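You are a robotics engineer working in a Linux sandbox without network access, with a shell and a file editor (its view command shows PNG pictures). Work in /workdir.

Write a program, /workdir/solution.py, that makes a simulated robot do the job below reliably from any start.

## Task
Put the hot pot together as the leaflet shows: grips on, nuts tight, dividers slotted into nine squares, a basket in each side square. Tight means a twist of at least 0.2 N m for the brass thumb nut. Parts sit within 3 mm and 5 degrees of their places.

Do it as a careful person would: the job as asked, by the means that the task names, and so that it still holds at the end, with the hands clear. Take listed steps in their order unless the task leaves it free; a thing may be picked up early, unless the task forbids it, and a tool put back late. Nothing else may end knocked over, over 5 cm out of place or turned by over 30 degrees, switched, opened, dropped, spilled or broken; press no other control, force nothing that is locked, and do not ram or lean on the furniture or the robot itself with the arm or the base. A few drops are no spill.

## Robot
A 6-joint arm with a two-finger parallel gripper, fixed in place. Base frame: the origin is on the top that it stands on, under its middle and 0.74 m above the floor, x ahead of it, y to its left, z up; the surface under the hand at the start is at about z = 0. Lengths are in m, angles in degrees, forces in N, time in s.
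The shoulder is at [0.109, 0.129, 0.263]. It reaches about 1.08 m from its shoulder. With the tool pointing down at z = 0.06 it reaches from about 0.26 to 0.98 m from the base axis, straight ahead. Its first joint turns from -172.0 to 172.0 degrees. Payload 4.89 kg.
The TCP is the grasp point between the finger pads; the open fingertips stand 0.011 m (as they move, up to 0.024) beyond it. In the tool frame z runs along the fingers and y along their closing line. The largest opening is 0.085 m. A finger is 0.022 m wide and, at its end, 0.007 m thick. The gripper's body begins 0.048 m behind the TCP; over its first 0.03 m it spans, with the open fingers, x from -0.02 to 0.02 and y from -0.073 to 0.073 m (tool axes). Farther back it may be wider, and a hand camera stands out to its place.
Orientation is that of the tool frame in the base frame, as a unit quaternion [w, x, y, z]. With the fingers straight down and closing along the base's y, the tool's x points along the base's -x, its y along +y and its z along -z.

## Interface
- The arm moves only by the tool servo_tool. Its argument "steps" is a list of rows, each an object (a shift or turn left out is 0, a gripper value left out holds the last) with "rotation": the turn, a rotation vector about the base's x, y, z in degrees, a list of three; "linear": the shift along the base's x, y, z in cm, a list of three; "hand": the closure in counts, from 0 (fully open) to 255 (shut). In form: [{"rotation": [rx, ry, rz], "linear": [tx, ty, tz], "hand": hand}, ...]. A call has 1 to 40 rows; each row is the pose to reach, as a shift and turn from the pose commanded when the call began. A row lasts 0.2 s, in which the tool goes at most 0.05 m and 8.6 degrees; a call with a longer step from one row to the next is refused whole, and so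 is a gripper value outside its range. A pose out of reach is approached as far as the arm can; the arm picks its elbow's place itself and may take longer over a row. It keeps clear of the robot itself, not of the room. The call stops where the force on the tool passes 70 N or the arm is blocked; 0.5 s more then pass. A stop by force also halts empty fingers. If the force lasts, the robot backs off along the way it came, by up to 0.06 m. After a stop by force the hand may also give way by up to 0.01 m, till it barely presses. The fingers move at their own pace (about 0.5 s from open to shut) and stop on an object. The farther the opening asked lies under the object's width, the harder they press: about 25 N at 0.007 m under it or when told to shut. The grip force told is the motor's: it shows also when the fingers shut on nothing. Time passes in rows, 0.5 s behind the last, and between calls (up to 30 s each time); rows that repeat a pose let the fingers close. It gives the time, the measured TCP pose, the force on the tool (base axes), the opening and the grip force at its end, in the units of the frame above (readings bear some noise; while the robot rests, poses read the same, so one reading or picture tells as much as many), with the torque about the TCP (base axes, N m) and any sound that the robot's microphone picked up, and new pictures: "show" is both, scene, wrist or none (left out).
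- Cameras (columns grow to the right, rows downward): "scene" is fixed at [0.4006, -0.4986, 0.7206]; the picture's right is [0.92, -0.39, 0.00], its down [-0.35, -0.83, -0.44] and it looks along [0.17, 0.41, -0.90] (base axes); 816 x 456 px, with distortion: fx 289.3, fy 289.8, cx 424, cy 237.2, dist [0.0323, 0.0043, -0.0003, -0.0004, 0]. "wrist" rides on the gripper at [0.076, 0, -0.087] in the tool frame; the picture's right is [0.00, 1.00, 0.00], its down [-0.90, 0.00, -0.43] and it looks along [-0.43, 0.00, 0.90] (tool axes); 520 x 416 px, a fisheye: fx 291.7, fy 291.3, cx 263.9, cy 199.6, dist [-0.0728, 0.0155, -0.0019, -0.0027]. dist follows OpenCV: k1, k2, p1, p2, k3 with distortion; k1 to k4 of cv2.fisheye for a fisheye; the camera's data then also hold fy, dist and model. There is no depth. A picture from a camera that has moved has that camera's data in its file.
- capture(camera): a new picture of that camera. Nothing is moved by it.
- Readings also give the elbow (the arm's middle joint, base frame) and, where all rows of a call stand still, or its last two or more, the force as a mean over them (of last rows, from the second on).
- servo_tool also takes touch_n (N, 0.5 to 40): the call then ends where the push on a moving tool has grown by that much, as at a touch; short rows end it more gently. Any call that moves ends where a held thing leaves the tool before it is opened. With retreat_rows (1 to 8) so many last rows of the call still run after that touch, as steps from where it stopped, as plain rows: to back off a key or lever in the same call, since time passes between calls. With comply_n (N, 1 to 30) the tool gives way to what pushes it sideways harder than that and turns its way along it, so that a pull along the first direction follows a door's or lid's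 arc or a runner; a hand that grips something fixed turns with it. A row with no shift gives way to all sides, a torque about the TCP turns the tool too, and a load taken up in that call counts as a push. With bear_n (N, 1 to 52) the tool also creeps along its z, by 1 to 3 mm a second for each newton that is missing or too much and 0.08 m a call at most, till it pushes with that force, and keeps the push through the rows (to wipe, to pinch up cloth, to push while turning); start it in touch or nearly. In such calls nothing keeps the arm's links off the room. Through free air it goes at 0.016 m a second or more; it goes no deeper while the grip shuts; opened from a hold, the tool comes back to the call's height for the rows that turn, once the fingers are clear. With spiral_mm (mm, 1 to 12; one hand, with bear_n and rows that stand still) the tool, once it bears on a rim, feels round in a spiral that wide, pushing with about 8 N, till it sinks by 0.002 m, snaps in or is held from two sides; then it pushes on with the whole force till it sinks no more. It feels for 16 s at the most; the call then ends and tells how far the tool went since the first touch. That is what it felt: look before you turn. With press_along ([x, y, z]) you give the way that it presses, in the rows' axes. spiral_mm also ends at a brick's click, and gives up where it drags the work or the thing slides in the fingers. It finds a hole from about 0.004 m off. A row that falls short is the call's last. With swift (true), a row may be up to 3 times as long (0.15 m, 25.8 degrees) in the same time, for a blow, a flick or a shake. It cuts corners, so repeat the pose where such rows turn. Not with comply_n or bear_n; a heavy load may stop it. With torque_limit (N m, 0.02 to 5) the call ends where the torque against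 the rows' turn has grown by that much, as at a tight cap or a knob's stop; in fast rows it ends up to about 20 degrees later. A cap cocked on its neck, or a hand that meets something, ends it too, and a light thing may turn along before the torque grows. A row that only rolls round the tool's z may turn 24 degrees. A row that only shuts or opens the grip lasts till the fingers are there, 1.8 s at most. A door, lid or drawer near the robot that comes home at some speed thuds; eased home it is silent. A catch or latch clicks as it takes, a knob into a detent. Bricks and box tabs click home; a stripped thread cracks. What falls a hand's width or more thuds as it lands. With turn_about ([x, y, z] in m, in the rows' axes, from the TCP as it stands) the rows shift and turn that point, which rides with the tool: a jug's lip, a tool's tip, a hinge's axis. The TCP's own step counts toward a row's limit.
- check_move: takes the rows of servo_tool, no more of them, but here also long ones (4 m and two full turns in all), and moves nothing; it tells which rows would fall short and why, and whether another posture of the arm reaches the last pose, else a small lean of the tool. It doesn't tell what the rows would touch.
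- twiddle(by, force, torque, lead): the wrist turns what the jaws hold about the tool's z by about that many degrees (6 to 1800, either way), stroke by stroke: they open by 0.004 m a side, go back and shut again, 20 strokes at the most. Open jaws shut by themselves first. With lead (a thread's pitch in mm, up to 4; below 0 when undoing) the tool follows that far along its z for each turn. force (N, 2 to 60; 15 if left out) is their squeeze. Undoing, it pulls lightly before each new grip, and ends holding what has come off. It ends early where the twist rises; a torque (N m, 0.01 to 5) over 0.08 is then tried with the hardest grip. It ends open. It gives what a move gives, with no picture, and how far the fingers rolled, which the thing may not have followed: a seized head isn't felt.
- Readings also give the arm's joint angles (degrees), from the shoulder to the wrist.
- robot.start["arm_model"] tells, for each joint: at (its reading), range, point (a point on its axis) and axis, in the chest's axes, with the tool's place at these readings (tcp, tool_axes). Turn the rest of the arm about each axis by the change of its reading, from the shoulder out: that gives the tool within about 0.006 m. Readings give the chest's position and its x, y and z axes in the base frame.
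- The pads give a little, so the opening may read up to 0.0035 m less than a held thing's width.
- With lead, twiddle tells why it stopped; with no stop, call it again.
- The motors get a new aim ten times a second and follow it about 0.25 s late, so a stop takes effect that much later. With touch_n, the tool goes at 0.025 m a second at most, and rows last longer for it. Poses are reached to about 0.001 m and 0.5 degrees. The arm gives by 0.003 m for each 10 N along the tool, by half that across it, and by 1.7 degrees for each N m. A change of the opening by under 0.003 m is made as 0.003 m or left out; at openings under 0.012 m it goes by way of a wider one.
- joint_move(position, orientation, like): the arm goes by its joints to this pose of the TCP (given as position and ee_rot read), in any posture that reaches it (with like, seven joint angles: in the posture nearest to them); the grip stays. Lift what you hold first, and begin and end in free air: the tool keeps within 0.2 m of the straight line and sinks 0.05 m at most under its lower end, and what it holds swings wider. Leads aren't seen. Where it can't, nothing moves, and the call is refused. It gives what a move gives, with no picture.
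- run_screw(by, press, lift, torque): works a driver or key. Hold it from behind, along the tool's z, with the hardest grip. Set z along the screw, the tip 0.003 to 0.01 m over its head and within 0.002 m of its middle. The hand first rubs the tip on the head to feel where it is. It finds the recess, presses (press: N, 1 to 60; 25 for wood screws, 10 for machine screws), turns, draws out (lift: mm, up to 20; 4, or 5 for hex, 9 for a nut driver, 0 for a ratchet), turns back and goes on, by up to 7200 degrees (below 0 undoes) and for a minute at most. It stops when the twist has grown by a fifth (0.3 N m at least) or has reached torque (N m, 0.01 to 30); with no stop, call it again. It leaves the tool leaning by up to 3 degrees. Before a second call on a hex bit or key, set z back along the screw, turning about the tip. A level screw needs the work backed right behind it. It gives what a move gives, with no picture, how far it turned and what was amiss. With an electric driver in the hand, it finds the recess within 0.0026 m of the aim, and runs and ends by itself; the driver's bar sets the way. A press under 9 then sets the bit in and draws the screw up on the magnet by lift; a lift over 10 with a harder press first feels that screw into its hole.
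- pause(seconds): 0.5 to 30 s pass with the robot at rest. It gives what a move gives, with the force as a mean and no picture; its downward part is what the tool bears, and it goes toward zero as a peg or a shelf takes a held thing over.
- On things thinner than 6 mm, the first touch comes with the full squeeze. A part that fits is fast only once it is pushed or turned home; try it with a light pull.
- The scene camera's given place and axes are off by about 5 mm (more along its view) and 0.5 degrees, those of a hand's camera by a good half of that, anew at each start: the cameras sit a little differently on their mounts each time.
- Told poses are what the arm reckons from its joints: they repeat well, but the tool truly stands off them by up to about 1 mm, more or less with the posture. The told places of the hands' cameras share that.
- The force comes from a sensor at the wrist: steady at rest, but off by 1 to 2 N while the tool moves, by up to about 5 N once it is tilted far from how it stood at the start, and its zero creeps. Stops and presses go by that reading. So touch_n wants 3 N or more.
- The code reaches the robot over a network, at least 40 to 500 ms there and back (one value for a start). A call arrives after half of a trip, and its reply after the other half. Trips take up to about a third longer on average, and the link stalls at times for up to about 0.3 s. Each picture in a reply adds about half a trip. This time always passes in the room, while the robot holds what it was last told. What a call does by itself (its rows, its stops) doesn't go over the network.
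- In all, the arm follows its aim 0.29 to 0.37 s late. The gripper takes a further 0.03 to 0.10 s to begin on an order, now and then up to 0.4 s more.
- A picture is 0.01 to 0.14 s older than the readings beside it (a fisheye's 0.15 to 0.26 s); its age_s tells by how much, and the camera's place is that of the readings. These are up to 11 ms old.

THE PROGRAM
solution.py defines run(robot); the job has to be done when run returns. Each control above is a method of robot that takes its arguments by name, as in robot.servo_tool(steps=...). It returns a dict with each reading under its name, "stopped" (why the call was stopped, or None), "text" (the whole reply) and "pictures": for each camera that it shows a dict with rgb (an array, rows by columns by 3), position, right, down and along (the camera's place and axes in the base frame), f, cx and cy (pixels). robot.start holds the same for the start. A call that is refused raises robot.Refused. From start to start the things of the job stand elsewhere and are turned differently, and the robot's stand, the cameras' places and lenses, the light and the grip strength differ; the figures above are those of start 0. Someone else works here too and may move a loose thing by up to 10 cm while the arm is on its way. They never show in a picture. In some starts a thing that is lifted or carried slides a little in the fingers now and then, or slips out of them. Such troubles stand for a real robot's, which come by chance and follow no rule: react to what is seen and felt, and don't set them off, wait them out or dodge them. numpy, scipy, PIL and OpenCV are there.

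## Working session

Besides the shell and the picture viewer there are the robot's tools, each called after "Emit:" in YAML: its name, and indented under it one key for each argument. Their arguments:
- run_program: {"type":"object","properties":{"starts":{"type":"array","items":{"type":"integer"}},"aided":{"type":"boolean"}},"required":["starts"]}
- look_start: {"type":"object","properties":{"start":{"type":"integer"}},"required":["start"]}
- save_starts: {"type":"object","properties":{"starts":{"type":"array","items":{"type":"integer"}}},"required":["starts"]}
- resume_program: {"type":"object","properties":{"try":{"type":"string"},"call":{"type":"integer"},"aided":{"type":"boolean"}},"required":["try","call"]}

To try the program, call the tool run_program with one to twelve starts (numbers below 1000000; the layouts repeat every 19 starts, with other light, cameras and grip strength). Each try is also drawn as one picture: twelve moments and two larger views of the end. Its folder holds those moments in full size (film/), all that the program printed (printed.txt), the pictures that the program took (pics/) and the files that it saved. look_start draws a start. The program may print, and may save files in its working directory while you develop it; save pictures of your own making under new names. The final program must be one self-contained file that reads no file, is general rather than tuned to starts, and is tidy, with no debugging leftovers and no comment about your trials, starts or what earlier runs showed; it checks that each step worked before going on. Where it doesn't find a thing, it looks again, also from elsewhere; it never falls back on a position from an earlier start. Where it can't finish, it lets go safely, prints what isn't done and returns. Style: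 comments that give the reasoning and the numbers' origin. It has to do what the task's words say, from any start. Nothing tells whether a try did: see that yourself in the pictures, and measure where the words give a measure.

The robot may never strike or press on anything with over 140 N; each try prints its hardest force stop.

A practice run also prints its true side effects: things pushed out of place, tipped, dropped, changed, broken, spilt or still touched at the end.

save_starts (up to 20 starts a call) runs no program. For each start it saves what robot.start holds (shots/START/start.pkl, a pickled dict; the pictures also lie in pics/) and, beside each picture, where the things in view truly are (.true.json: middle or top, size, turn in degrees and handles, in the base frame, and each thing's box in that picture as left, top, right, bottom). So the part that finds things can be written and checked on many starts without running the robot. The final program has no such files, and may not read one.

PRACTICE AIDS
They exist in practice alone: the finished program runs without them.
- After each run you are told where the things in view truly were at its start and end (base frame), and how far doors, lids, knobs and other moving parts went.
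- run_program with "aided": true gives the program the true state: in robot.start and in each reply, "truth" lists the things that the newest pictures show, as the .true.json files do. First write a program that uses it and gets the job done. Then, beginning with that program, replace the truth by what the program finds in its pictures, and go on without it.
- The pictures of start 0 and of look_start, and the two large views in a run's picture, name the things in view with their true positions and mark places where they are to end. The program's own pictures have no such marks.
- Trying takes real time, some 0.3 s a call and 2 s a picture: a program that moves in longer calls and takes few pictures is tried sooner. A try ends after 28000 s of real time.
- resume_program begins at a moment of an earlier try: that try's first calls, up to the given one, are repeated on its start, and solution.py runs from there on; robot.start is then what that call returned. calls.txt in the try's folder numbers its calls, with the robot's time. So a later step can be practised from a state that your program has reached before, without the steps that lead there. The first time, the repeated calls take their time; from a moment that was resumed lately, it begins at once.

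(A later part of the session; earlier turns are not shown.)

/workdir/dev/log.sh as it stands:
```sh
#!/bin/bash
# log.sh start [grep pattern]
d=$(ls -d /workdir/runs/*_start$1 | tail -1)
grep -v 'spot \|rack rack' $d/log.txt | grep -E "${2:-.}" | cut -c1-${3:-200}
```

```bash
cd /workdir/dev/src; cat 80_put.py 90_job.py dbg.py
```

```text
# ---------------------------------------------------------------------------------- fitting

NUT_REST = 0.0775                              # the nut slides this low on the stud before it bites

# The height of a thing's foot from which it is felt down, with room for a slide in the jaws.
LEAD_IN = {"grip": STUD_TOP + 0.012, "nut": STUD_TOP + 0.012, "divider": RIM_TOP + 0.016, "basket": RIM_TOP + 0.016}
# So close to its seat's height a thing can't be standing on an edge any more, and may have slid
# by as much. A grip may slide by more than that, so the camera has to follow it.
NEARLY_DOWN = {"grip": 0.003, "nut": 0.005, "divider": 0.018, "basket": 0.022}


class Seat:
    """A part's place in the pot's own axes, and the turns in which it fits there."""

    def __init__(self, kind, place, turns, slots_up=False):
        self.kind, self.place, self.turns, self.slots_up = kind, np.array(place), turns, slots_up

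    def on(self, pot):
        return [upright(self.kind, pot.point(self.place), pot.yaw + turn) for turn in self.turns]


class Fitter(Picker):
    """Puts held things in their places on the pot."""
    spirals_left = 9               # feeling round may drag the pot by 5 mm, and it has to stay within 5 cm

    def fit_pot(self, views, leeway):
        """The pot by these pictures, and how well it fits. The edges of the baskets' knobs, and of
        what is held (then there is just one picture), would pass for the pot's own."""
        bodies = [basket.point(BODIES["basket"]) for basket in self.fitted("basket")]
        bodies += [self.load(self.held).skin] if self.held else []
        pot, share, _ = fit([view.without(bodies) for view in views], self.pot, leeway)
        note('pot', pot, share, (pot.place - self.pot.place) * 1e3)  #DBG
        return upright(pot.kind, pot.place * [1, 1, 0], pot.yaw), share

    def look_into_pot(self, *yaws):
        """Measures the pot, which slides and turns when it is worked on, from above its middle. The
        camera's errors drop out between opposite yaws, and also with the one yaw that the hand will
        have at work. A fit that moves the pot far is repeated on new pictures."""
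        away = 0.31 if self.held and self.held.kind == "basket" else 0.26
        for _ in range(4):
            views = [self.look_at(self.pot.point([0, 0, 0.06]), away, yaw + TURNS, (15, 0, 30)) for yaw in yaws]
            pot, share = self.fit_pot(views, ON_TABLE)
            if share > 0.4 and apart(pot.place, self.pot.place) < 0.015:
                self.pot = pot
                return
            for _, place, turn in spot_pots(views, self.pot.place, 0.15)[:1]:
                pot = upright(self.pot.kind, place, self.pot.yaw + wrap(turn - self.pot.yaw, 180.0))
                self.pot = fit(views, pot, ON_TABLE, (14, 6, 3))[0]
        raise Trouble("the pot is not where it was")

    def pot_stands(self, view, kind):
        """Checks the pot in a picture from just over a seat. From over its inside that also tells
        its place as the hand sees it; over a lug too little of it shows for that."""
        pot, share = self.fit_pot([view], UNTURNED)
        inside = kind in ("divider", "basket")
        stands = share > 0.4 and apart(pot.place, self.pot.place) < (0.003 if inside else 0.008)
        if stands and inside:
            self.pot = pot
        return stands

    def press_down(self, height, force=6.0):
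        """Feels straight down to a little under a height, and tells whether it met anything. A
        brush with a chamfer on the way doesn't end it."""
        for _ in range(3):
            before = self.arm.point[2]
            if not self.arm.feel(make_pose([*self.arm.point[:2], height - 0.007], *self.arm.pose[3:]), force):
                return False
            note('lowered', (self.arm.point[2] - height) * 1e3, self.arm.reading['ft_force'])  #DBG
            if self.arm.point[2] < height + 0.002 or before - self.arm.point[2] < 0.003:
                break
        return True

    def lower(self, seat, feel_round):
        """Feels the held thing down to its seat, and may feel round for that if it stands on an edge.
        A divider that then sinks with an end over 4 mm aside has gone down beside its guide."""
        def height():
            return tool_pose(self.held, seat)[2]

        for on_edge in (False, True) if feel_round and self.spirals_left else (False,):
            if on_edge:
                self.spirals_left -= 1
                self.arm.servo([{}] * 5, bear_n=10.0, spiral_mm=2.5, press_along=[0, 0, -1])
                note('spiral', (self.arm.pose - tool_pose(self.held, seat))[:3] * 1e3, self.arm.offset_to(tool_pose(self.held, seat))[3:])  #DBG
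                self.arm.straight(raised(self.arm.pose, 0.001))
            if not self.press_down(height()):
                return False
            if seat.kind == "grip" and self.arm.point[2] > height() + NEARLY_DOWN[seat.kind]:
                self.see_slide(self.arm.look())
            if self.arm.point[2] < height() + NEARLY_DOWN[seat.kind]:
                aside = np.abs((self.load(self.held).skin - seat.skin) @ seat.axes[:, 1]).max()
                note('aside', aside * 1e3)  #DBG
                return seat.kind != "divider" or aside < 0.004
        return False

    def centre(self, seat):
        """Nothing guides a basket to the middle of its square, and the half degree by which the hand's
        lean ends off is 1 mm at its foot. So it is eased off the floor and shifted till the foot is
        there; small moves overshoot by about half."""
        height = self.arm.point[2] + 0.0012
        for _ in range(6):
            miss = (self.pot.point(seat.place) - self.load(self.held).place)[:2]
            note('foot', miss * 1e3, (self.arm.point[2] - height) * 1e3)  #DBG
            if np.linalg.norm(miss) < 0.0005:
                break
            self.arm.straight(make_pose([*(self.arm.point[:2] + miss / 1.5), height], *self.arm.pose[3:]))

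    def put(self, seat, retaken):
        """Brings the held thing onto its seat, and still holds it. For what goes into the pot, a
        new look comes before feeling round, since that may shift it in the jaws. A divider that
        sticks lower than the guides' mouths, 44 mm over its seat, has pivoted in the jaws or
        stands off along itself; only taking it anew helps that."""
        lift = LEAD_IN[seat.kind] - seat.place[2]
        for again in range(3):
            costs = self.seat_costs(self.held, self.width + 0.012, seat.on(self.pot))
            choice = costs.argmin()
            if costs[choice] == np.inf:
                raise Trouble(f"the hand cannot get to the {seat.kind}'s place")

            def lead_in():
                return raised(tool_pose(self.held, seat.on(self.pot)[choice]), lift)

            if again or retaken:
                self.look_into_pot(lead_in()[3])
            self.travel([lead_in()])
            view = self.arm.look()
            if not self.pot_stands(view, seat.kind) and not again:
                continue
            if seat.kind == "grip":
                self.see_slide(view)
            self.arm.settle_on(lead_in())
            if self.lower(seat.on(self.pot)[choice], feel_round=again or seat.kind in ("grip", "nut")):
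                return
            sunk = lead_in()[2] - self.arm.point[2]
            self.arm.straight(raised(self.arm.pose, sunk))
            if seat.kind == "divider" and lift - sunk < 0.04:
                break
        raise Trouble(f"the {seat.kind} does not go into its place")

    def feel_top(self, point):
        """Presses lightly on a point with a fingertip, and tells how far above it something is met
        (-0.007 if nothing is)."""
        self.arm.jaws(0.0)
        taps = [make_pose(point - 0.003 * heading(yaw + 90.0) + finger_reach(0.0) * UP, yaw)
                for yaw in self.arm.pose[3] + TURNS]
        tap = taps[self.travel([raised(tap, 0.035) for tap in taps])]
        proud = self.arm.point[2] - tap[2] if self.press_down(tap[2]) else -0.007
        self.arm.straight(raised(tap, HOVER))
        return proud

    def sits(self, seat, look, slack=0.0):
        """Checks a part on its seat, by touch or in the picture that `look()` takes. That tells its
        place to about 0.7 mm, so it has to show well within the 3 mm that are allowed."""
        wanted = seat.on(self.pot)[0]
        if seat.kind == "divider":
            return abs(self.feel_top(wanted.point([0, 0, DIVIDER_HEIGHT]))) < 0.0025
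        if seat.kind == "nut":
            return True            # taking it anew to turn it will tell
        view = look()
        if seat.kind == "basket":  # measured against the pot in the same picture, by its knob alone
            self.pot_stands(view, seat.kind)
            wanted = upright("knob", self.pot.point(seat.place), 0.0)
        seen, share, _ = fit([view], wanted, ON_TABLE, (10, 5, 2))
        note('sits', seat.kind, share, (seen.place - wanted.place) * 1e3)  #DBG
        return share > 0.35 and apart(seen.place, wanted.place) < (0.0022 if seat.kind == "grip" else 0.0018) + slack

    def turn_nut(self, seat, proud, undo):
        """Turns down a nut that stands `proud` of its place, and tells whether the twist rose. It
        runs 5.5 mm on a 1 mm thread, after up to a turn to catch it. The stop at 0.25 N m is a
        quarter more than is asked and about all that a weak grip holds; fingers that slip on the
        tight nut still work it a little tighter."""
        lower = NUT_REST + NUT_HEIGHT - NUT_TOP - proud
        grasps = [Grasp(nut.moved(np.array([0, 0, -lower, 0, 0, 0])), 0, 0, 2 * NUT_RADIUS, 0.036, 0.0)
                  for nut in seat.on(self.pot)]
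        grasps.sort(key=lambda grasp: self.turning([grasp.pose])[0])
        self.arm.jaws(grasps[0].opening)
        grasp = grasps[self.travel([raised(grasp.pose, HOVER) for grasp in grasps])]
        self.close_on(grasp)
        self.held = None
        if undo:
            self.arm.call("twiddle", by=-400, force=25, torque=0.5, lead=-1.0)
            note('undo', self.arm.pose[2:4] * [1e3, 1], [l for l in self.arm.reading['text'].split('\n')[12:]])  #DBG
        lowest = grasp.pose[2] - proud
        for torque in [0.25] * 8 + [0.22] * 3:
            lead = 1.0 if self.arm.point[2] > lowest + 0.0015 else 0.01    # no lower than the nut goes
            tight = "torque" in self.arm.call("twiddle", by=720, force=15, torque=torque, lead=lead)
            note('twiddle', self.arm.pose[2:4] * [1e3, 1], [l for l in self.arm.reading['text'].split('\n')[12:]], [(t['centre'], t['yaw']) for t in self.arm.reading.get('truth', []) if 'nut' in t['name'] and t['centre'][2] > 0.05])  #DBG
            if tight:
                self.arm.call("twiddle", by=90, force=15, torque=0.32, lead=0.01)
                note('twiddle', [l for l in self.arm.reading['text'].split('\n')[12:]])  #DBG
                break
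            if self.arm.point[2] < lowest - 0.001:
                self.arm.straight(raised(self.arm.pose, lowest - self.arm.point[2]))
        self.arm.straight(raised(self.arm.pose, HOVER))
        return tight

    def tighten(self, seat):
        """A nut is done when the twist has risen and its top is felt where a nut on the grip has
        it. One that binds higher up has caught askew, and is undone by a turn first."""
        top = self.pot.point([*seat.place[:2], NUT_TOP])
        proud, tight = NUT_REST + NUT_HEIGHT - NUT_TOP, False
        for _ in range(3):
            tight = self.turn_nut(seat, max(proud, 0.0), undo=tight and proud > 0)
            proud = self.feel_top(top)
            if tight and abs(proud) < 0.0025:
                return
        raise Astray("the nut does not come tight on its grip", top)
# ---------------------------------------------------------------------------------- the job

ANY_TURN = range(0, 360, 15)
SEATS = ([Seat("grip", [side * STUD_X, 0.0, LUG_TOP], (90, -90)) for side in (1, -1)]
         + [Seat("nut", [side * STUD_X, 0.0, NUT_REST], ANY_TURN) for side in (1, -1)]
         + [Seat("divider", [0.0, side * SLOT_X, POT_FLOOR], (0, 180), slots_up=True) for side in (1, -1)]
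         + [Seat("divider", [side * SLOT_X, 0.0, POT_FLOOR], (90, -90)) for side in (1, -1)]
         + [Seat("basket", SQUARE_X * heading(turn) + POT_FLOOR * UP, ANY_TURN) for turn in (0.0, 90.0, 180.0, 270.0)])


MOST_SETBACKS, MOST_STEPS = 8, 24              # on the way to one seat


class Job(Rescuer):
    def open_seats(self):
        """The empty seats of the leaflet's first step that is not done."""
        empty = [seat for seat in SEATS if seat not in self.filled]
        return [seat for seat in empty if (seat.kind, seat.slots_up) == (empty[0].kind, empty[0].slots_up)]

    def finish(self, seat):
        self.stray = None
        if seat.kind == "nut":
            self.tighten(seat)
        self.filled.append(seat)
        self.lost = None
        self.pot.kind = POT_KINDS[len(self.fitted("grip"))]

    def fill(self, seat):
        retaken = bool(self.held)
        if not retaken:
            self.arm.jaws(0.085)
            self.look_into_pot(self.arm.pose[3], self.arm.pose[3] + 180.0)
            if seat.kind == "divider":
                self.fetch_divider(seat.slots_up, seat.on(self.pot))
            else:
                self.fetch_part(seat.kind, seat.on(self.pot))
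        self.put(seat, retaken)
        if seat.kind == "basket":
            self.centre(seat)
        self.lost = self.pot.point(seat.place)         # till it is known to sit
        self.let_go()
        if not self.sits(seat, self.arm.look):
            raise Trouble(f"the {seat.kind} does not sit in its place")
        self.finish(seat)

    def inspect(self):
        """Only the baskets stand loose in the finished pot, so they are checked once more, with the
        slack by which two looks at the same one differ."""
        self.arm.jaws(0.085)
        self.look_into_pot(self.arm.pose[3], self.arm.pose[3] + 180.0)
        for seat in [seat for seat in self.filled if seat.kind == "basket"]:
            knob = seat.on(self.pot)[0].middle
            if not self.sits(seat, functools.partial(self.look_at, knob, 0.2), slack=0.0005):
                self.filled.remove(seat)
                raise Astray("a basket has left its place", knob)

    def mend(self, trouble):
        """Frees the hand after a setback. A part that would not go in is set down, to be taken anew."""
        if isinstance(trouble, Astray):
            self.lost = trouble.spot
        if self.held and not isinstance(trouble, Dropped):
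            self.put_aside()
            self.move_on()
        else:
            self.back_off()

    def work(self):
        trouble, steps, setbacks = None, collections.Counter(), collections.Counter()
        while True:
            seats, stage = self.open_seats(), len(self.filled)
            steps[stage] += 1
            if steps[stage] > MOST_STEPS or setbacks[stage] > MOST_SETBACKS:
                raise Trouble("too many setbacks")
            note('==', seats[0].kind if seats else 'inspect', bool(trouble), self.lost)  #DBG
            try:
                if trouble:
                    self.mend(trouble)
                elif not seats:
                    return self.inspect()
                elif self.lost is None:
                    self.fill(seats[0])
                elif seat := self.recover(seats):
                    self.finish(seat)
                trouble = None
            except Trouble as setback:
                print(f"Setback: {setback}")
                note('TROUBLE', setback)  #DBG
                trouble = setback
                setbacks[stage] += 1
                if isinstance(setback, Dropped):
                    self.held = None

    def leave(self):
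        """Sets down what is still held, on a free spot or else right below, and takes the hand clear."""
        with contextlib.suppress(Trouble):
            if self.held:
                self.put_aside()
        with contextlib.suppress(Trouble):
            while self.held and not self.arm.feel(raised(self.arm.pose, -0.1), 4.0, pace=0.004):
                pass
        with contextlib.suppress(Trouble):
            self.back_off()


def run(robot):
    job = Job(robot)
    try:
        job.survey()
        job.work()
    except Trouble as trouble:
        job.leave()
        missing = [seat.kind for seat in SEATS if seat not in job.filled]
        print(f"Stopped: {trouble}. Not done: {', '.join(missing) or 'the last check'}.")

_LOG = open('log.txt', 'w')
_ROBOT = {'n': 0, 'clock': 0}
def _fmt(x):
    if isinstance(x, Thing):
        return f"{x.kind}[{x.place[0]*1e3:.1f},{x.place[1]*1e3:.1f},{x.place[2]*1e3:.1f} yaw {x.yaw:.2f} tilt {np.degrees(x.axes[2,0]):.1f},{np.degrees(x.axes[2,1]):.1f}]"
    if isinstance(x, (float, np.floating)): return f"{x:.4g}"
    if isinstance(x, np.ndarray): return np.array2string(x, precision=4 if np.abs(x).max(initial=0) < 1.5 else 2, suppress_small=True, max_line_width=300)
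    if isinstance(x, (list, tuple)): return '(' + ' '.join(_fmt(y) for y in x) + ')'
    return str(x)
def note(*a):
    _LOG.write(f"[{_ROBOT['n']} {_ROBOT['clock']}] " + ' '.join(_fmt(x) for x in a) + '\n'); _LOG.flush()
class _Spy:
    def __init__(s, r): s._r = r; s.start = r.start; s.Refused = r.Refused; s.calls = []
    def __getattr__(s, name):
        f = getattr(s._r, name)
        def g(**kw):
            r = f(**kw); _ROBOT['n'] += 1; _ROBOT['clock'] = r.get('clock', _ROBOT['clock'])
            s.calls.append((_ROBOT['n'], name, kw, {k: ({c: {a: b for a, b in p.items() if a != 'rgb'} for c, p in v.items()} if k == 'pictures' else v) for k, v in r.items()}))
            if r.get('stopped'): note('  STOP', name, r['stopped'].replace('the force on the tool changed by as much as was asked','touch').split('; the commanded')[0], r.get('position'), r.get('ft_force'), r.get('opening'))
            snd = [l for l in r['text'].split('\n') if 'sound' in l or 'heard' in l]
            if snd: note('  SOUND', snd)
            return r
        return g
_run = run
def run(robot):
    import pickle, time
    spy = _Spy(robot); t = time.process_time()
    try: _run(spy)
    finally:
        note('cpu', time.process_time() - t); pickle.dump(spy.calls, open('calls.pkl', 'wb'))

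# practice only: let go of the load part way, to try the recovery
_INJ = {'left': None, 'plan': None, 'count': 0}
_close_on, _let_go = Picker.close_on, Fitter.let_go
def _close(s, grasp):
    _close_on(s, grasp)
    if _INJ['plan'] and grasp.thing.place[2] < 0.05:
        _INJ['left'] = _INJ['plan'](grasp.thing.kind)
        if _INJ['left'] is not None: note('ARMED', grasp.thing.kind, _INJ['left'])
Picker.close_on = _close
_servo = Arm.servo
def _servo_inj(s, rows, **o):
    if _INJ['left'] is not None and ('touch_n' in o or 'hand' in rows[0]): _INJ['left'] = None
    if _INJ['left'] is not None and 'linear' in rows[0]:
        p = np.array([[0, 0, 0]] + [r['linear'] for r in rows]) / 100
        d = np.cumsum(np.linalg.norm(np.diff(p, axis=0), axis=1))
        if d[-1] > _INJ['left']:
            k = min(int(np.argmax(d > _INJ['left'])) + 1, len(rows) - 1); _INJ['left'] = None
            rows = [dict(r) for r in rows[:k + 2]]
            for r in rows[k:]: r['hand'] = float(np.interp(min(0.085, s.opening + 0.025), JAW_OPENINGS, JAW_COUNTS))
            with contextlib.suppress(Dropped): _servo(s, rows, **o)
            _servo(s, [{'hand': 255.0}] * 3)
            note('INJECTED', s.point)
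            e = Dropped("it slipped out of the fingers", s.point); e.injected = True
            raise e
        _INJ['left'] -= d[-1]
    return _servo(s, rows, **o)
Arm.servo = _servo_inj

_measure = Rescuer.seat_under
def _dump(s, part, seats):
    import pickle
    T = lambda t: t and (t.kind, t.place.copy(), t.axes.copy())
    pickle.dump(dict(pot=T(s.pot), rack=T(s.rack), stray=T(s.stray), part=T(part), room=[T(t) for t in s.room], parts=[T(t) for t in s.parts],
        racked=[T(t) for t in s.racked], filled=[SEATS.index(x) for x in s.filled], bias=s.arm.bias, misses=s.misses, n=len(s.overview)), open('state%d.pkl' % _ROBOT['n'], 'wb'))
    return _measure(s, part, seats)
Rescuer.seat_under = _dump
```

```bash
cd /workdir/dev/src; sed -n 1,270p 85_recover.py
```

```text
# ---------------------------------------------------------------------------------- recovering

MOST_LEAN = 63.0                               # of the tool, beyond which the wrist comes too low
X, Y = np.eye(3)[:2]
ROUND = heading(np.arange(0.0, 180.0, 15.0))

# Where a part that lies any way up can be pinched: (point, closing line, width, cost). Holds far
# from the middle cost more, since the part may pivot in them.
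HOLDS = {"grip": [([x, 0.0, MIDDLES["grip"]], axis, width, 80.0 * abs(x)) for x in (0.0, 0.028, -0.028)
                  for axis, width in ((Y, 2 * GRIP_HALF[1]), (UP, GRIP_HEIGHT))]
         + [(MIDDLES["grip"] * UP, X, 2 * GRIP_HALF[0], 4.0)],
         "nut": [(MIDDLES["nut"] * UP, axis, 2 * NUT_RADIUS, 0.0) for axis in ROUND]
         + [(NUT_HEIGHT / 2 * UP, UP, NUT_HEIGHT, 3.0)],
         "basket": [(MIDDLES["basket"] * UP, axis, 2 * KNOB_RADIUS, 0.0) for axis in ROUND]
         + [(BASKET_RIM / 2 * UP, axis, 2 * BASKET_RADIUS, 6.0) for axis in ROUND],
         "divider": [([x, 0.0, z], axis, width, 50.0 * abs(x)) for x in (0.0, 0.05, -0.05, 0.07, -0.07, 0.09, -0.09)
                     for z, axis, width in ((DIVIDER_HEIGHT - 0.006, Y, 0.002), (0.006, Y, 0.002),
                                            (DIVIDER_HEIGHT / 2, UP, DIVIDER_HEIGHT))]}

Pinch = collections.namedtuple("Pinch", "cost pose width opening held")


def turned(axis, angle):
    return Rotation.from_rotvec(np.radians(angle) * np.asarray(axis)).as_matrix()


def lean_of(axes):
    return np.degrees(np.arccos(np.clip(-axes[..., 2, 2], -1.0, 1.0)))


def pinches(part):
    """Ways to pinch a part from above or at a slant, deep between the pads or at their very tips.
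    The pads may take a divider's faces askew, as it turns into line with them when lifted."""
    found = []
    for point, axis, width, cost in HOLDS[part.kind]:
        across = Y if abs(axis[0]) > 0.99 else unit(np.cross(axis, np.cross(X, axis)))
        skews = (0, 15, -15, 30, -30) if width < 0.003 else (0,)
        sides = (0.0,) if part.kind == "divider" else (0.0, 0.007, -0.007)
        for sign, turn, skew in itertools.product((1, -1), range(0, 360, 15), skews):
            opening = min(0.085, width + (0.010 if width == DIVIDER_HEIGHT else 0.015) + 0.0002 * abs(skew))
            own = turned(axis, turn) @ np.column_stack([across, sign * axis, np.cross(across, sign * axis)])
            axes = part.axes @ turned(X, skew) @ own
            if lean_of(axes) > MOST_LEAN:
                continue
            for side, past in itertools.product(sides, (0.008, 0.005, 0.002)):
                on_pad = np.array([side, 0.0, finger_reach(width) - past])
                effort = cost + (lean_of(axes) / 35) ** 2 + abs(skew) / 15 + 150 * abs(side) + 400 * (0.008 - past)
                found.append(Pinch(effort, pose_of(part.point(point) - axes @ on_pad, axes), width, opening,
                                   Thing(part.kind, on_pad - point @ own, own.T)))
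    return found


def corner_at(point, opening, yaw, pitch=0.0, roll=0.0):
    """The pose that has the lowest part of the fingertips (22 mm by 7 mm each) at a point."""
    pose = make_pose(point, yaw, pitch, roll)
    axes = tool_axes(pose)
    return shifted(pose, -axes @ [*(-np.sign(axes[2, :2].round(3)) * [0.011, opening / 2 + 0.007]), finger_reach(opening)])


def edge_pinches(divider):
    """A divider that lies flat stands only 2 mm proud. The pads' square ends ride up on so low an
    edge, but their corners bite; and as it may pivot on those, they have to take it at its middle.
    These poses have the corners level with its face."""
    found = []
    for x, turn, pitch in itertools.product((0.0, 0.008, -0.008), (0.0, 180.0), (-12, 12, -20, -30)):
        point = divider.point([x, 0.0, MIDDLES["divider"]]) + 0.001 * UP
        pose = corner_at(point, DIVIDER_HEIGHT, bearing(divider.axes[:, 0]) + turn, pitch)
        found.append(Pinch(50.0 * abs(x) + abs(pitch + 12) / 100, pose, DIVIDER_HEIGHT, DIVIDER_HEIGHT + 0.008,
                           in_tool(divider, raised(pose, -0.002))))
    return found


def taps(part):
    """An opening, and poses just over a part from which fingertips set so can press on it. Two that
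    stand apart keep a divider from turning."""
    yaw = bearing(part.axes[:, 0])
    if part.kind == "divider":
        return 0.03, [corner_at(part.point([x, 0.0, MIDDLES["divider"]]) + 0.005 * UP, 0.03, yaw + turn)
                      for x in (0.0, 0.025, -0.025, 0.05, -0.05, 0.07, -0.07) for turn in (90, -90, 0, 180)]
    top = part.skin[part.skin[:, 2] > part.skin[:, 2].max() - 0.003].mean(0)
    leans = ((0, 0), (-20, 0), (20, 0), (0, 20), (0, -20), (-40, 0), (0, 40), (0, -40))
    return 0.0, [corner_at(top + 0.006 * UP, 0.0, yaw + turn, *lean) for lean in leans for turn in range(0, 360, 20)]


def backed(poses, by):
    """Poses drawn back along their own fingers."""
    return shifted(poses, -by * tool_axes(poses)[..., 2])


def gap_to(points, balls):
    return (np.linalg.norm(points[:, None] - balls[:, :3], axis=-1) - balls[:, 3]).min()


class Rescuer(Fitter):
    """Finds a part that has fallen or lies awkwardly, and stands it up on a free spot. Each time
    that it has let go of the part it looks at it anew, so it does not matter how the part settles."""
    misses = 0                     # tries at the part since the hand last had hold of it

    def look_around(self, target, away, tilts, yaw):
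        """Pictures of a point from four sides, each at the first tilt that has it in plain sight.
        For sides that the arm can't get to, those between them stand in, and last the view from above."""
        views, blocks = [], self.details()
        for side, choice in [*itertools.product(yaw + np.array([0, 90, 180, 270, 315, 225, 135, 45]), [tilts]), (yaw, [0])]:
            eyes = [target + away * turned(heading(side + 90.0), -tilt) @ UP for tilt in choice]
            clear = [tilt for tilt, eye in zip(choice, eyes) if in_sight(target[None], eye, blocks)]
            with contextlib.suppress(NoWay):
                views.append(self.look_at(target, away, side + TURNS[:3 if any(choice) else None], clear or [min(choice)]))
            if len(views) == 4:
                break
        return views

    def seen_near(self, views, kind, spot, reach):
        """Parts of a kind near a spot that are not where one is known to be, the plainest first."""
        if len(views) < 2:
            return []
        if kind == "divider":
            shunned = STAND + [b for thing in self.room for b in blocks_of(thing)]
            fits = fit_plates(views, spot, reach, self.pot, self.racked + self.fitted(kind), self.details(), shunned)
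        else:
            known = [part for part in self.parts if part.kind == kind] + self.fitted(kind)
            views = [view.without([part.point(BODIES[kind]) for part in known]) for view in views]
            fits = [fit_body(views, kind, point, self.details())
                    for point in crossings(views, kind, spot, reach, self.details())[:3]]
        note('near', [(part, share) for part, share in fits])  #DBG
        return [part for part, share in sorted(fits, key=lambda pair: -pair[1]) if share > 0.4]

    def measure_stray(self, views=()):
        """Looks at the stray from close by and at a slant; tells whether it is there."""
        kind, middle = self.stray.kind, self.stray.middle
        yaw = bearing(self.stray.axes[:, 0])
        yaw += 90.0 * round(wrap(self.arm.pose[3] - yaw) / 90.0)
        close = self.look_around(middle, 0.2 if kind in ("grip", "nut") else 0.26, (40, 25, 10, 55), yaw)
        found = self.seen_near(close if len(close) > 2 else [*close, *views], kind, middle, 0.07)
        self.stray = found[0] if found else None
        return bool(found)

    def locate(self, kind, spot):
        """Looks for a stray part where it was last seen, then round a spot, then all over the table."""
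        if self.stray and self.measure_stray():
            return
        for centre in [spot, *self.table_pieces()]:
            inward = min(1.0, 0.85 / apart(centre, SHOULDER))
            target = (SHOULDER + inward * (centre - SHOULDER)) * [1, 1, 0] + 0.08 * UP
            views = self.look_around(target, 0.29, (25, 10), self.arm.pose[3])
            for self.stray in self.seen_near(views, kind, target, 0.3):
                if self.measure_stray(views):
                    break
            if views:
                self.update_parts(views, target, 0.2)
            if self.stray:
                return
        raise Trouble(f"the {kind} is nowhere to be seen")

    def table_round(self, centre, half, radius):
        """A coarse plan of the table, and for each cell the table's share within `radius` of it."""
        plan = Plan(self.overview, centre, half + radius, 0.0, 0.02)
        return plan, plan.mean_over(plan.share("table"), ring(0.0, radius), radius, 0.0)

    def free_spots(self, room):
        """Places well on the table that have this much room round them. The arm gets round a spot
        most easily at about 0.6 m from its first joint, and not too far right, where the pole is."""
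        plan, table = self.table_round(self.pot.place, 0.4, room + 0.05)
        gaps, out = distance(plan.points, self.blocks(but=[self.stray]) + STAND), plan.points - SHOULDER
        awkward = (np.maximum(0.0, np.abs(np.linalg.norm(out[..., :2], axis=-1) - 0.6) - 0.1)
                   + 0.2 * ramp(bearing(out), -55.0, -100.0) + 0.1 * np.linalg.norm(plan.points - self.arm.point, axis=-1))
        worth = 1.0 + np.minimum(gaps, room + 0.06) - awkward
        return [place for _, place, _ in plan.peaks(lambda _: worth, [0.0], 0.0, 0.07, (table > 0.75) & (gaps > room))[:10]]

    def can_pinch(self, poses, opening, width, blocks):
        """For poses at which the jaws shut or open, the least gap on the hand's way there."""
        gaps = np.minimum(*[clearance(poses, hand_balls(jaws), blocks) for jaws in (opening, width)])
        for way in (backed(poses, 0.015), *(raised(backed(poses, 0.03), lift) for lift in (0.0, 0.025, 0.05, 0.1))):
            free = gaps > 0
            if free.any():
                gaps[free] = np.minimum(gaps[free], clearance(way[free], hand_balls(opening), blocks))
        return gaps

    def lies_flat(self, part):
        floor = POT_FLOOR if apart(part.middle, self.pot.place) < RIM_RADIUS else 0.0
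        return part.kind == "divider" and part.skin[:, 2].max() < floor + 0.005

    def laid_flat(self, divider):
        floor = POT_FLOOR if apart(divider.middle, self.pot.place) < RIM_RADIUS else 0.0
        x, y = heading(bearing(divider.axes[:, 0])), np.sign(divider.axes[2, 1]) * UP
        return centred("divider", np.array([*divider.middle[:2], floor + 0.001]), np.column_stack([x, y, np.cross(x, y)]))

    def free_pinches(self, part):
        """The pinches with which the hand gets to a part, the best first."""
        floor = block(part.place, 0.0, 0.0, 0.0, -0.001, 5.0)
        blocks = [b for b in self.details() if distance(part.middle, [b]) < 0.35]
        options = edge_pinches(part) if self.lies_flat(part) else pinches(part)
        jaws, found = operator.attrgetter("width", "opening"), []
        for (width, opening), group in itertools.groupby(sorted(options, key=jaws), jaws):
            body = hand_balls(width)[hand_balls(width)[:, 2] < -0.03]
            group = [pinch for pinch in group if gap_to(pinch.held.skin, body) > 0.002]
            poses = np.array([pinch.pose for pinch in group]).reshape(-1, 6)
            gaps = self.can_pinch(poses, opening, width, blocks)
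            over_floor = clearance(poses, hand_balls(width), [floor])
            found += [pinch._replace(cost=pinch.cost + 500.0 * max(0.0, 0.006 - gap))
                      for pinch, gap, over in zip(group, gaps, over_floor) if gap > 0.0005 and over > 0]
        return sorted(found, key=lambda pinch: pinch.cost)

    def table_pose(self, held, width, up, slack, spots):
        """The best pose for letting go of a part on the table, with `up` (in the tool's axes)
        within `slack` of upright; or None. A nut or basket that is laid on its side has to leave
        room for the hand to lean in from its top."""
        lean = math.degrees(math.acos(np.clip(-up[2], -1.0, 1.0)))
        opening, blocks = min(0.085, width + 0.012), self.blocks(but=[self.stray])
        for eased in np.linspace(0.0, min(slack, lean), 4):
            if lean - eased > MOST_LEAN:
                continue
            upward = turned(unit(np.cross(UP, up) + 1e-9), eased) @ up
            balls, skin = hand_balls(opening), held.skin
            height = max(-(skin @ upward).min(), (balls[:, 3] - balls[:, :3] @ upward).max() - 0.002)
            if height + (skin @ upward).min() > 0.005:
                continue           # the hand would meet the table first, and the part would fall
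            leans = np.degrees([math.asin(-upward[0]), math.atan2(-upward[1], -upward[2])])
            for spot in spots:
                poses = np.array([make_pose(height * UP, yaw, *leans) for yaw in np.arange(0.0, 360.0, 20.0)])
                poses[:, :2] = (spot - tool_axes(poses) @ skin.mean(0))[:, :2]
                gaps = np.minimum(self.can_pinch(poses, opening, width, blocks), posture(poses)[0] / 2)
                if held.kind in ROUND_KINDS and abs(up @ held.axes[:, 2]) < 0.5:
                    tops = bearing(tool_axes(poses) @ held.axes[:, 2])
                    next_poses = np.array([make_pose(spot + 0.03 * UP, yaw, -45.0) for yaw in tops])
                    gaps = np.minimum(gaps, clearance(next_poses, balls, blocks))
                if gaps.max() > 0.003:
                    return poses[np.argmax(np.minimum(gaps, 0.015) - 0.002 * self.turning(poses) - (gaps <= 0.003))]
        return None

    def rim_places(self):
        """Where a divider can lie across the pot's rim, either face up, with its top edge standing
        17 mm out over it, so that the hand can take it by its faces and stand it up. Those that
        the hand gets at in the most ways come first."""
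        rated = []
        for turn in (90, -90, 105, -105, 75, -75, 120, -120, 60, -60):     # clear of the nuts
            out = heading(self.pot.yaw + turn)
            pair = [Thing("divider", self.pot.place + 0.075 * out + (RIM_TOP + 0.001) * UP,
                          np.column_stack([side * np.cross(UP, out), side * UP, out])) for side in (1, -1)]
            ways = sum(pinch.held.axes[2, 2] < -0.7 for pinch in self.free_pinches(pair[0]))
            if ways:
                rated.append((min(ways, 12), pair))
        return [place for _, pair in sorted(rated, key=lambda entry: -entry[0]) for place in pair]

    def plan_move(self, part, skip):
        """A pinch and a pose at which to let go that bring a part nearer to standing upright: at
        once if that can be done; else by way of its side (a nut) or of the pot's rim (a divider);
        else just out into the open; or None. The `skip` best pinches have failed before."""
        spots = self.free_spots(0.12 if part.kind == "divider" else 0.06)
        options = self.free_pinches(part)

        def on_table(up, slack):
            return lambda pinch: self.table_pose(pinch.held, pinch.width, up(pinch.held.axes), slack, spots)

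        def on_rim(pinch):
            poses = np.array([tool_pose(pinch.held, place) for place in rim]).reshape(-1, 6)
            poses = poses[lean_of(tool_axes(poses)) < MOST_LEAN]
            free = self.can_pinch(poses, pinch.opening, pinch.width, self.details()) > 0.0005
            return poses[free][0] if free.any() and pinch.width > 0.003 else None

        def nearer(axis):
            return -axis * np.sign(axis[2] + 1e-9)

        def gets_there(pinch, goal):
            over, carrying = raised(backed(pinch.pose, 0.03), 0.1), np.vstack([hand_balls(pinch.width), load_balls(pinch.held)])
            return (self.way(self.arm.pose, over, hand_balls(pinch.opening)) is not None
                    and self.way(raised(pinch.pose, 0.09), raised(goal, 0.075), carrying) is not None)

        if part.kind == "divider":
            stages = [on_table(lambda axes: axes[:, 2], 0.0), on_rim, on_table(lambda axes: nearer(axes[:, 1]), 55.0)]
        elif part.kind == "grip":
```

```bash
cd /workdir/dev/src; sed -n 270,520p 85_recover.py; cat ../runlib.py; cat t_state.py
```

```text
        elif part.kind == "grip":
            stages = [on_table(lambda axes: nearer(axes[:, 2]), 48.0)]
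        else:
            stages = [on_table(lambda axes: axes[:, 2], 15.0),
                      on_table(lambda axes: unit(axes[2, 2] * axes[:, 2] - UP + 1e-9), 12.0),
                      on_table(lambda axes: -axes[:, 2], 15.0)]
        for stage in stages:
            rim = self.rim_places() if stage is on_rim else []
            tried, plans = set(), []
            for pinch in options:
                key = (pinch.width, *pinch.held.axes.round(2).ravel())
                goal = None if key in tried else stage(pinch)
                if goal is None:
                    continue
                tried.add(key)
                if gets_there(pinch, goal):
                    plans.append((pinch.cost + (lean_of(tool_axes(goal)) / 35) ** 2, pinch, goal))
                if len(plans) > 5 + skip:
                    break
            if plans:
                note('stage', stages.index(stage), len(options), len(plans))  #DBG
                return sorted(plans, key=lambda plan: plan[0])[skip % len(plans)][1:]
        return None

    def reach_in(self, pose):
        """Goes to just behind a pose among the pot's or the rack's pieces, coming from above."""
        near = backed(pose, 0.03)
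        self.travel([raised(near, lift) for lift in (0.05, 0.075, 0.1, 0.13)])
        if self.arm.feel(near, 6.0, pace=0.005):
            raise Trouble("the hand met something on its way down")
        self.arm.settle_on(near)

    def lift_out(self):
        """Lifts what is held, first 2 cm the way in which it comes free most easily."""
        start, blocks = self.arm.pose, self.details() + TABLE
        skin = self.load(self.held).skin

        def ease(step):
            way = np.array([step / 3, step, step + 0.02 * UP, step + 0.04 * UP, step + 0.07 * UP])
            hand = clearance(shifted(start, way), hand_balls(self.width), blocks)
            load = distance(skin + way[:, None], blocks).min(1)
            return np.minimum(hand, 0.003).sum() + np.minimum(load, 0.003).sum() + 0.1 * step[2]

        step = max([0.02 * UP, *rings((0.012, 0.016), (0.018, 0.008))[::2]], key=ease)
        note('lift', step * 1e3)  #DBG
        if self.arm.feel(shifted(start, step), 15.0) or self.arm.feel(shifted(start, step + 0.07 * UP), 15.0, pace=0.005):
            self.arm.feel(start, 8.0)
            kind, self.held = self.held.kind, None
            raise Trouble(f"the {kind} is caught on something")

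    def pinch(self, pinch, flat):
        self.arm.jaws(pinch.opening)
        self.reach_in(pinch.pose)
        self.arm.feel(pinch.pose, 6.0)
        if np.linalg.norm(self.arm.point - pinch.pose[:3]) > 0.004:
            raise Trouble("the fingers met something short of the part")
        if flat:
            # The corners find the level of what it lies on. They swing down by 2 mm as they close
            # in, and would jam there under the squeeze, so the hand first comes up by as much.
            self.arm.feel(raised(pinch.pose, -0.008), 3.0, pace=0.001)
            self.arm.servo([{"linear": [0.0, 0.0, 0.2]}] * 3)
        note('pinch', pinch.pose, pinch.width, pinch.held.place * 1e3)  #DBG
        if not self.arm.shut_on(pinch.width, over=0.008):
            raise Trouble(f"the jaws shut to {self.arm.opening * 1000:.1f} mm, which is no {pinch.held.kind}")
        self.width, self.held = pinch.width, pinch.held
        self.lift_out()
        self.stray = self.lost = None

    def room_round(self, divider):
        """The gap that the hand would keep on pinching the edges of a divider laid flat here."""
        options = edge_pinches(self.laid_flat(divider))
        poses = np.array([pinch.pose for pinch in options if pinch.cost < 0.3])
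        return self.can_pinch(poses, options[0].opening, options[0].width, self.details()).max()

    def in_the_open(self, part, blocks):
        """Whether a part that lies here leaves the hand room to spare."""
        if part.kind == "divider":
            return distance(self.laid_flat(part).skin, blocks).min() > 0.005 and self.room_round(part) > 0.02
        standing = [b for b in blocks if b[5] > part.skin[:, 2].min() + 0.003]
        column = part.middle * [1, 1, 0] + np.outer([0.01, LUG_TOP], UP)
        return distance(column, standing + STAND).min() > 0.055 and 0.35 < apart(part.middle, SHOULDER) < 0.9

    def drags(self, part):
        """Ways to slide a part into the open, the shortest first, as (opening, pose, shifts): first
        along itself, if need be, and then straight. It may graze things on the way."""
        blocks = [b for b in self.details() if distance(part.middle, [b]) < 0.45]
        opening, poses = taps(part)
        poses = np.array(poses)[self.can_pinch(np.array(poses), opening, opening, blocks) > 0.002]
        plan, table = self.table_round(part.middle, 0.18, 0.06)
        ground = (table > 0.4) | (np.linalg.norm(plan.points - self.pot.place, axis=-1) < RIM_RADIUS / 2)
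        least, lengthwise = min(0.0, distance(part.skin, blocks).min()) - 0.002, heading(bearing(part.axes[:, 0]))
        for way in sorted((plan.points[ground] - part.middle) * [1, 1, 0], key=np.linalg.norm):
            if np.linalg.norm(way) < 0.025 or not self.in_the_open(Thing(part.kind, part.place + way, part.axes), blocks):
                continue
            for corner in (way / 2, *np.outer([0.03, -0.03, 0.07, -0.07, 0.12, -0.12], lengthwise)):
                shifts = np.vstack([np.linspace(0.0, corner, 18), np.linspace(corner, way, 18)])
                if distance(part.skin + shifts[:, None], blocks).min() > least:
                    yield from ((opening, pose, shifts) for pose in poses
                                if self.can_pinch(shifted(pose, shifts), opening, opening, blocks).min() > 0.002)

    def drag(self, part):
        """Slides a part under the pads, which hold better on it than it does on the table; tells
        whether there was a way to do that."""
        for opening, pose, shifts in itertools.islice(self.drags(part), 6):
            self.arm.jaws(opening)
            with contextlib.suppress(NoWay):
                self.reach_in(pose)
                self.arm.feel(raised(pose, -0.01), 4.0)
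                self.stray.place += shifts[-1]
                self.arm.servo(self.arm.rows_to(shifted(self.arm.pose, shifts)), bear_n=10.0, press_along=[0, 0, -1])
                note('dragged', shifts[17] * 1e3, shifts[-1] * 1e3, self.arm.pose, self.arm.reading['ft_force'])  #DBG
                self.arm.straight(raised(self.arm.pose, 0.005))
                self.back_off()
                return True
        return False

    def set_down(self, goal):
        """Feels the held part down till it stands, and loosens the jaws."""
        self.travel([raised(goal, lift) for lift in (0.05, 0.075, 0.1)])
        self.arm.settle_on(raised(goal, 0.02))
        self.press_down(goal[2], 4.0)
        note('set down', self.arm.pose, (self.arm.point[2] - goal[2]) * 1e3)  #DBG
        self.stray, self.held = self.load(self.held), None
        self.lost = self.stray.middle
        self.arm.straight(raised(self.arm.pose, 0.001))
        self.arm.jaws(min(0.085, self.width + 0.012))

    def back_off(self):
        """Loosens the jaws and, from among the things, draws the hand back along its fingers and up."""
        self.held = None
        if self.arm.opening < 0.08:
            self.arm.jaws(max(0.014, self.arm.opening + 0.005))
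        if self.arm.point[2] < OVER_PARTS:
            self.arm.feel(backed(self.arm.pose, 0.03), 15.0, pace=0.005)
            self.arm.straight(from_polar(above(to_polar(self.arm.pose), self.arm.point[2] + 0.08)[None])[0])

    def take_anew(self):
        """Shifts the loose jaws along a divider that stands on the table, to hold it as usual; its
        end then shows right under the camera."""
        divider = upright("divider", self.stray.middle * [1, 1, 0], self.stray.yaw)
        turn = 0 if abs(wrap(self.arm.pose[3] - divider.yaw)) < 90 else 180
        grasp = Grasp(divider, turn, -25, 0.002, 0.014, 0.0)
        self.arm.straight(grasp.pose)
        self.close_on(grasp)
        self.stray = self.lost = None
        shift, plain = divider_shift(self.arm.look(), self.load(self.held), (near_end(divider, self.arm.axes),))
        note('anew', shift * 1e3, plain)  #DBG
        if plain > 0.3:
            self.held = self.held.moved(np.array([shift, 0, 0, 0, 0, 0]))
        self.arm.straight(raised(self.arm.pose, 0.11))

    def put_aside(self):
        """Stands the held part on a free spot, from where it can be taken anew."""
        kind = self.held.kind
        goal = self.table_pose(self.held, self.width, self.held.axes[:, 2], 0.0 if kind == "divider" else 15.0,
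                               self.free_spots(0.12 if kind == "divider" else 0.06))
        if goal is None:
            raise Trouble(f"there is no free spot for the {kind}")
        self.set_down(goal)

    def make_room(self):
        """A divider that has fallen in beside the first one leaves the fingers no room. That one
        then goes back into the rack for the time being; tells whether this was the case."""
        stray = self.stray
        if len(self.fitted("divider")) != 1 or apart(stray.middle, self.pot.place) > RIM_RADIUS:
            return False
        choices = [Grasp(divider, 0, self.emptied.pitch, 0.002, 0.012, 0.0) for divider in self.filled[-1].on(self.pot)]
        self.arm.jaws(0.012)
        self.close_on(choices[self.travel([raised(grasp.pose, HOVER) for grasp in choices])])
        self.filled.pop()
        self.arm.feel(raised(self.arm.pose, 0.11), 15.0, pace=0.004)
        self.set_down(self.emptied.pose)
        self.racked.append(self.stray)
        self.stray, self.lost = stray, stray.middle
        self.back_off()
        return True

    def seat_under(self, part, seats):
        """The one of these seats on which a part sits properly, if any."""
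        for seat in seats:
            off = min(np.linalg.norm(part.place - place.place) + 0.0005 * part.tilt
                      + (0.0 if part.kind in ROUND_KINDS else 0.001 * abs(wrap(part.yaw - place.yaw)))
                      for place in seat.on(self.pot))
            if off < 0.01 and self.sits(seat, lambda: self.look_at(part.middle, 0.2)):
                return seat
        return None

    def stands_ready(self, part, seats):
        """Whether a part stands so that it can be fetched as usual; if so, it is listed for that."""
        if part.kind == "divider":
            along, across, _ = np.abs((part.middle - self.rack.place) @ self.rack.axes)
            high = abs(part.middle[2] + DIVIDER_HEIGHT / 2 - RACK_TOP)
            return part.tilt < 7 and high < 0.003 and along < 0.03 and across < 0.07
        standing = upright(part.kind, part.place * [1, 1, 0], part.yaw)
        if part.tilt < 10 and abs(part.place[2]) < 0.003 and self.best_grasp(
                [standing], seats[0].on(self.pot), lambda _: self.blocks(but=[self.stray])):
            self.parts.append(standing)
            return True
        return False

    def recover(self, seats):
        """Finds the lost part and, unless it is fine where it lies, moves it once. Returns the seat
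        that it turns out to sit on, if any. A divider that is stood up stays in the hand."""
        kind = seats[0].kind
        self.arm.jaws(0.085)
        self.look_into_pot(self.arm.pose[3])
        self.locate(kind, self.lost)
        part, self.lost = self.stray, self.stray.middle
        if (kind == "grip" and part.tilt > 90) or (kind == "divider" and not seats[0].slots_up):
            part = part.flipped()
        note('located', part, part.tilt)  #DBG
        seat = self.seat_under(part, seats)
        if seat:
            return seat
        if self.stands_ready(part, seats):
            self.stray = self.lost = None
            return None
        flat, skip = self.lies_flat(part), self.misses
        self.misses += 1           # till a pinch holds
        if flat:
            part = self.laid_flat(part)
        if not (self.racked or self.fitted("divider")) and self.rack and apart(part.middle, self.rack.place) < 0.3:
            self.find_dividers()
        # What a divider lies against may have been moved by its fall, so the hand wants room to spare.
        cramped = kind == "divider" and (self.room_round(part) < 0.012 if flat else part.middle[2] < 0.016 and skip % 2 == 0)
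        if (cramped or (skip == 2 and not flat)) and self.drag(part):
            return None
        plan = self.plan_move(part, skip)
        if not plan:
            if self.drag(part) or self.make_room():
                return None
            raise Trouble(f"the hand cannot get at the {kind} where it lies")
        pinch, goal = plan
        self.pinch(pinch, flat)
        self.misses = 0
        self.set_down(goal)
        self.move_on()
        return None

    def move_on(self):
        """After setting a part down: a divider that stands would fall, so the hand stays on it."""
        if self.stray.kind == "divider" and self.stray.tilt < 5:
            self.take_anew()
        else:
            self.back_off()


exec(open('/workdir/dev/lib.py').read())
def mount_of(run):
    l=[x for x in open(f'/workdir/runs/{run}/log.txt') if 'calib' in x][0]
    a=re.findall(r'\[([-\d. e]+)\]',l.split('calib')[1]); m=np.array(a[0].split(),float)*1e-3; r=np.radians(np.array(a[1].split(),float)); return np.r_[m,r]
class Run:
    def __init__(s,run):
        if not os.path.isdir(f'/workdir/runs/{run}'): run=os.path.basename(sorted(glob.glob(f'/workdir/runs/*_start{run}'))[-1])
        s.run=run; s.calls=pickle.load(open(f'/workdir/runs/{run}/calls.pkl','rb')); s.by={c[0]:c for c in s.calls}
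        try: s.mount=mount_of(run)
        except Exception: s.mount=np.zeros(6)
        ns=[c[0] for c in s.calls if 'wrist' in (c[3].get('pictures') or {})]
        at={tuple(np.round(json.load(open(p[:-4]+".json"))["position"],5))+(round(json.load(open(p[:-4]+".json")).get("age_s",0),3),):p for p in pics(run)}
        key=lambda d:tuple(np.round(d["position"],5))+(round(d.get("age_s",0),3),)
        s.png=dict(zip(ns,pics(run)[1:])) if len(pics(run))==len(ns)+1 else {n:at[key(s.by[n][3]["pictures"]["wrist"])] for n in ns if key(s.by[n][3]["pictures"]["wrist"]) in at}
    def arm(s,n):
        class R: start=s.by[n][3]
        a=Arm(R); a.mount=s.mount; return a
    def view(s,n): return view_of(s.png[n],s.by[n][3]['opening'],s.mount)
    def img(s,n):
        im=cv2.imread(s.png[n]); cv2.putText(im,str(n),(230,410),0,0.7,(0,255,255),2); return im
    def truth(s,n,name=''): return [(t['name'],t['centre'],t['yaw'],t['tilt']) for t in s.by[n][3].get('truth',[]) if name in t['name']]
    def show(s,ns,cols=3):
        tile([s.img(n) for n in ns if n in s.png],cols)
    def last(s,k,upto=10**9): return [n for n in s.png if n<=upto][-k:]
def drawfit(r,n,t,S=2,reach=3,box=(0,0,520,330)):
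    v=r.view(n); x0,y0,w,h=box
    im=cv2.resize(r.img(n)[y0:y0+h,x0:x0+w],None,fx=S,fy=S,interpolation=cv2.INTER_CUBIC)
    pts,edges,nor,_=trace(v,t,reach)
    f=lambda u:tuple(np.round(((u-[x0,y0]+.5)*S-.5)*16).astype(int))
    for u in v.project(t.point(OUTLINES[t.kind][0]((v.place-t.place)@t.axes)[:,0])): cv2.circle(im,f(u),12,(255,255,0),-1,cv2.LINE_AA,4)
    miss=((v.project(t.point(pts))-edges)*nor).sum(1)
    for u,m in zip(edges,miss): cv2.circle(im,f(u),24,(0,0,255) if abs(m)<1 else (255,0,255),-1,cv2.LINE_AA,4)
    return im

def job_at(r,n,state=None):
    class R: start=r.by[n][3]
    j=Job(R); j.arm.mount=r.mount
    d=state or pickle.load(open(f'/workdir/runs/{r.run}/state{n}.pkl','rb')); T=lambda t:t and Thing(*t)
    j.pot,j.rack,j.stray=T(d['pot']),T(d['rack']),T(d['stray'])
    for k in ('room','parts','racked'): setattr(j,k,[T(t) for t in d[k]])
    j.filled=[SEATS[i] for i in d['filled']]; j.arm.bias=d['bias']; j.arm.take(j.arm.reading); j.misses=d['misses']
    j.overview=[r.view(k) for k in list(r.png)[:d['n']]]
    return j,T(d['part'])
def restore(robot, mount, bias, pot, room, rack, filled, parts=()):
    j = Job(robot); j.arm.mount = np.r_[np.array(mount[:3]) * 1e-3, np.radians(mount[3:])]; j.arm.bias[:2] = np.array(bias) * 1e-3; j.arm.take(j.arm.reading)
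    P = lambda kind, p: upright(kind, [p[0] * 1e-3, p[1] * 1e-3, 0], p[2])
    j.pot = P(POT_KINDS[min(2, filled)], pot); j.room = [P('leaflet', room[0]), P('wall', room[1])]; j.rack = P('rack', rack)
    j.filled = list(SEATS[:filled]); j.parts = [P(p[0], p[1:]) for p in parts]
    return j
def true_flat(j):
    return [(t['centre'], t['yaw'], t['tilt']) for t in j.arm.reading.get('truth', []) if t['name'] == 'divider' and 20 < t['tilt'] < 160]
```

```bash
cd /workdir/dev; ./log.sh 100 'STOP|TROUBLE|==|SOUND' 220 | grep -v 'touch\|twiddle' | head -80
```

```text
[25 63.3] == grip False None
[42 109.3]   STOP servo_tool stopped in row 1: the force on the tool passed its limit at 70 N (the readings are from after the stop) (0.772 -0.31 0.0241) (-0.1 0.4 3.1) 0
[44 113.2] TROUBLE the jaws shut to 0.0 mm, which is no grip
[44 113.2] == grip True None
[47 119.5] == grip False [ 0.7738 -0.3116 -0.    ]
[90 238.2] == grip False [ 0.4725 -0.4331  0.0149]
[119 323.9] == grip False None
[139 371.1]   STOP servo_tool stopped in row 4: the held thing left the tool (0.7654 -0.2697 0.1598) (0.2 -0.5 -0.4) 0
[139 371.1]   SOUND (heard: thud)
[139 371.1] TROUBLE it slipped out of the fingers
[139 371.1] == grip True None
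[140 372.9] == grip False [ 0.766  -0.2699  0.1598]
[160 430.0] == grip False None
[189 498.6] == grip False None
[218 566.1] == nut False None
[263 820.5] == nut False None
[310 1083.3] == divider False None
[348 1188.2] == divider False None
[381 1277.6] == divider False None
[413 1360.5] == divider False None
[442 1441.8] == basket False None
[473 1513.0] == basket False None
[504 1585.9] == basket False None
[539 1665.7] == basket False None
[569 1736.1] == inspect False None
```

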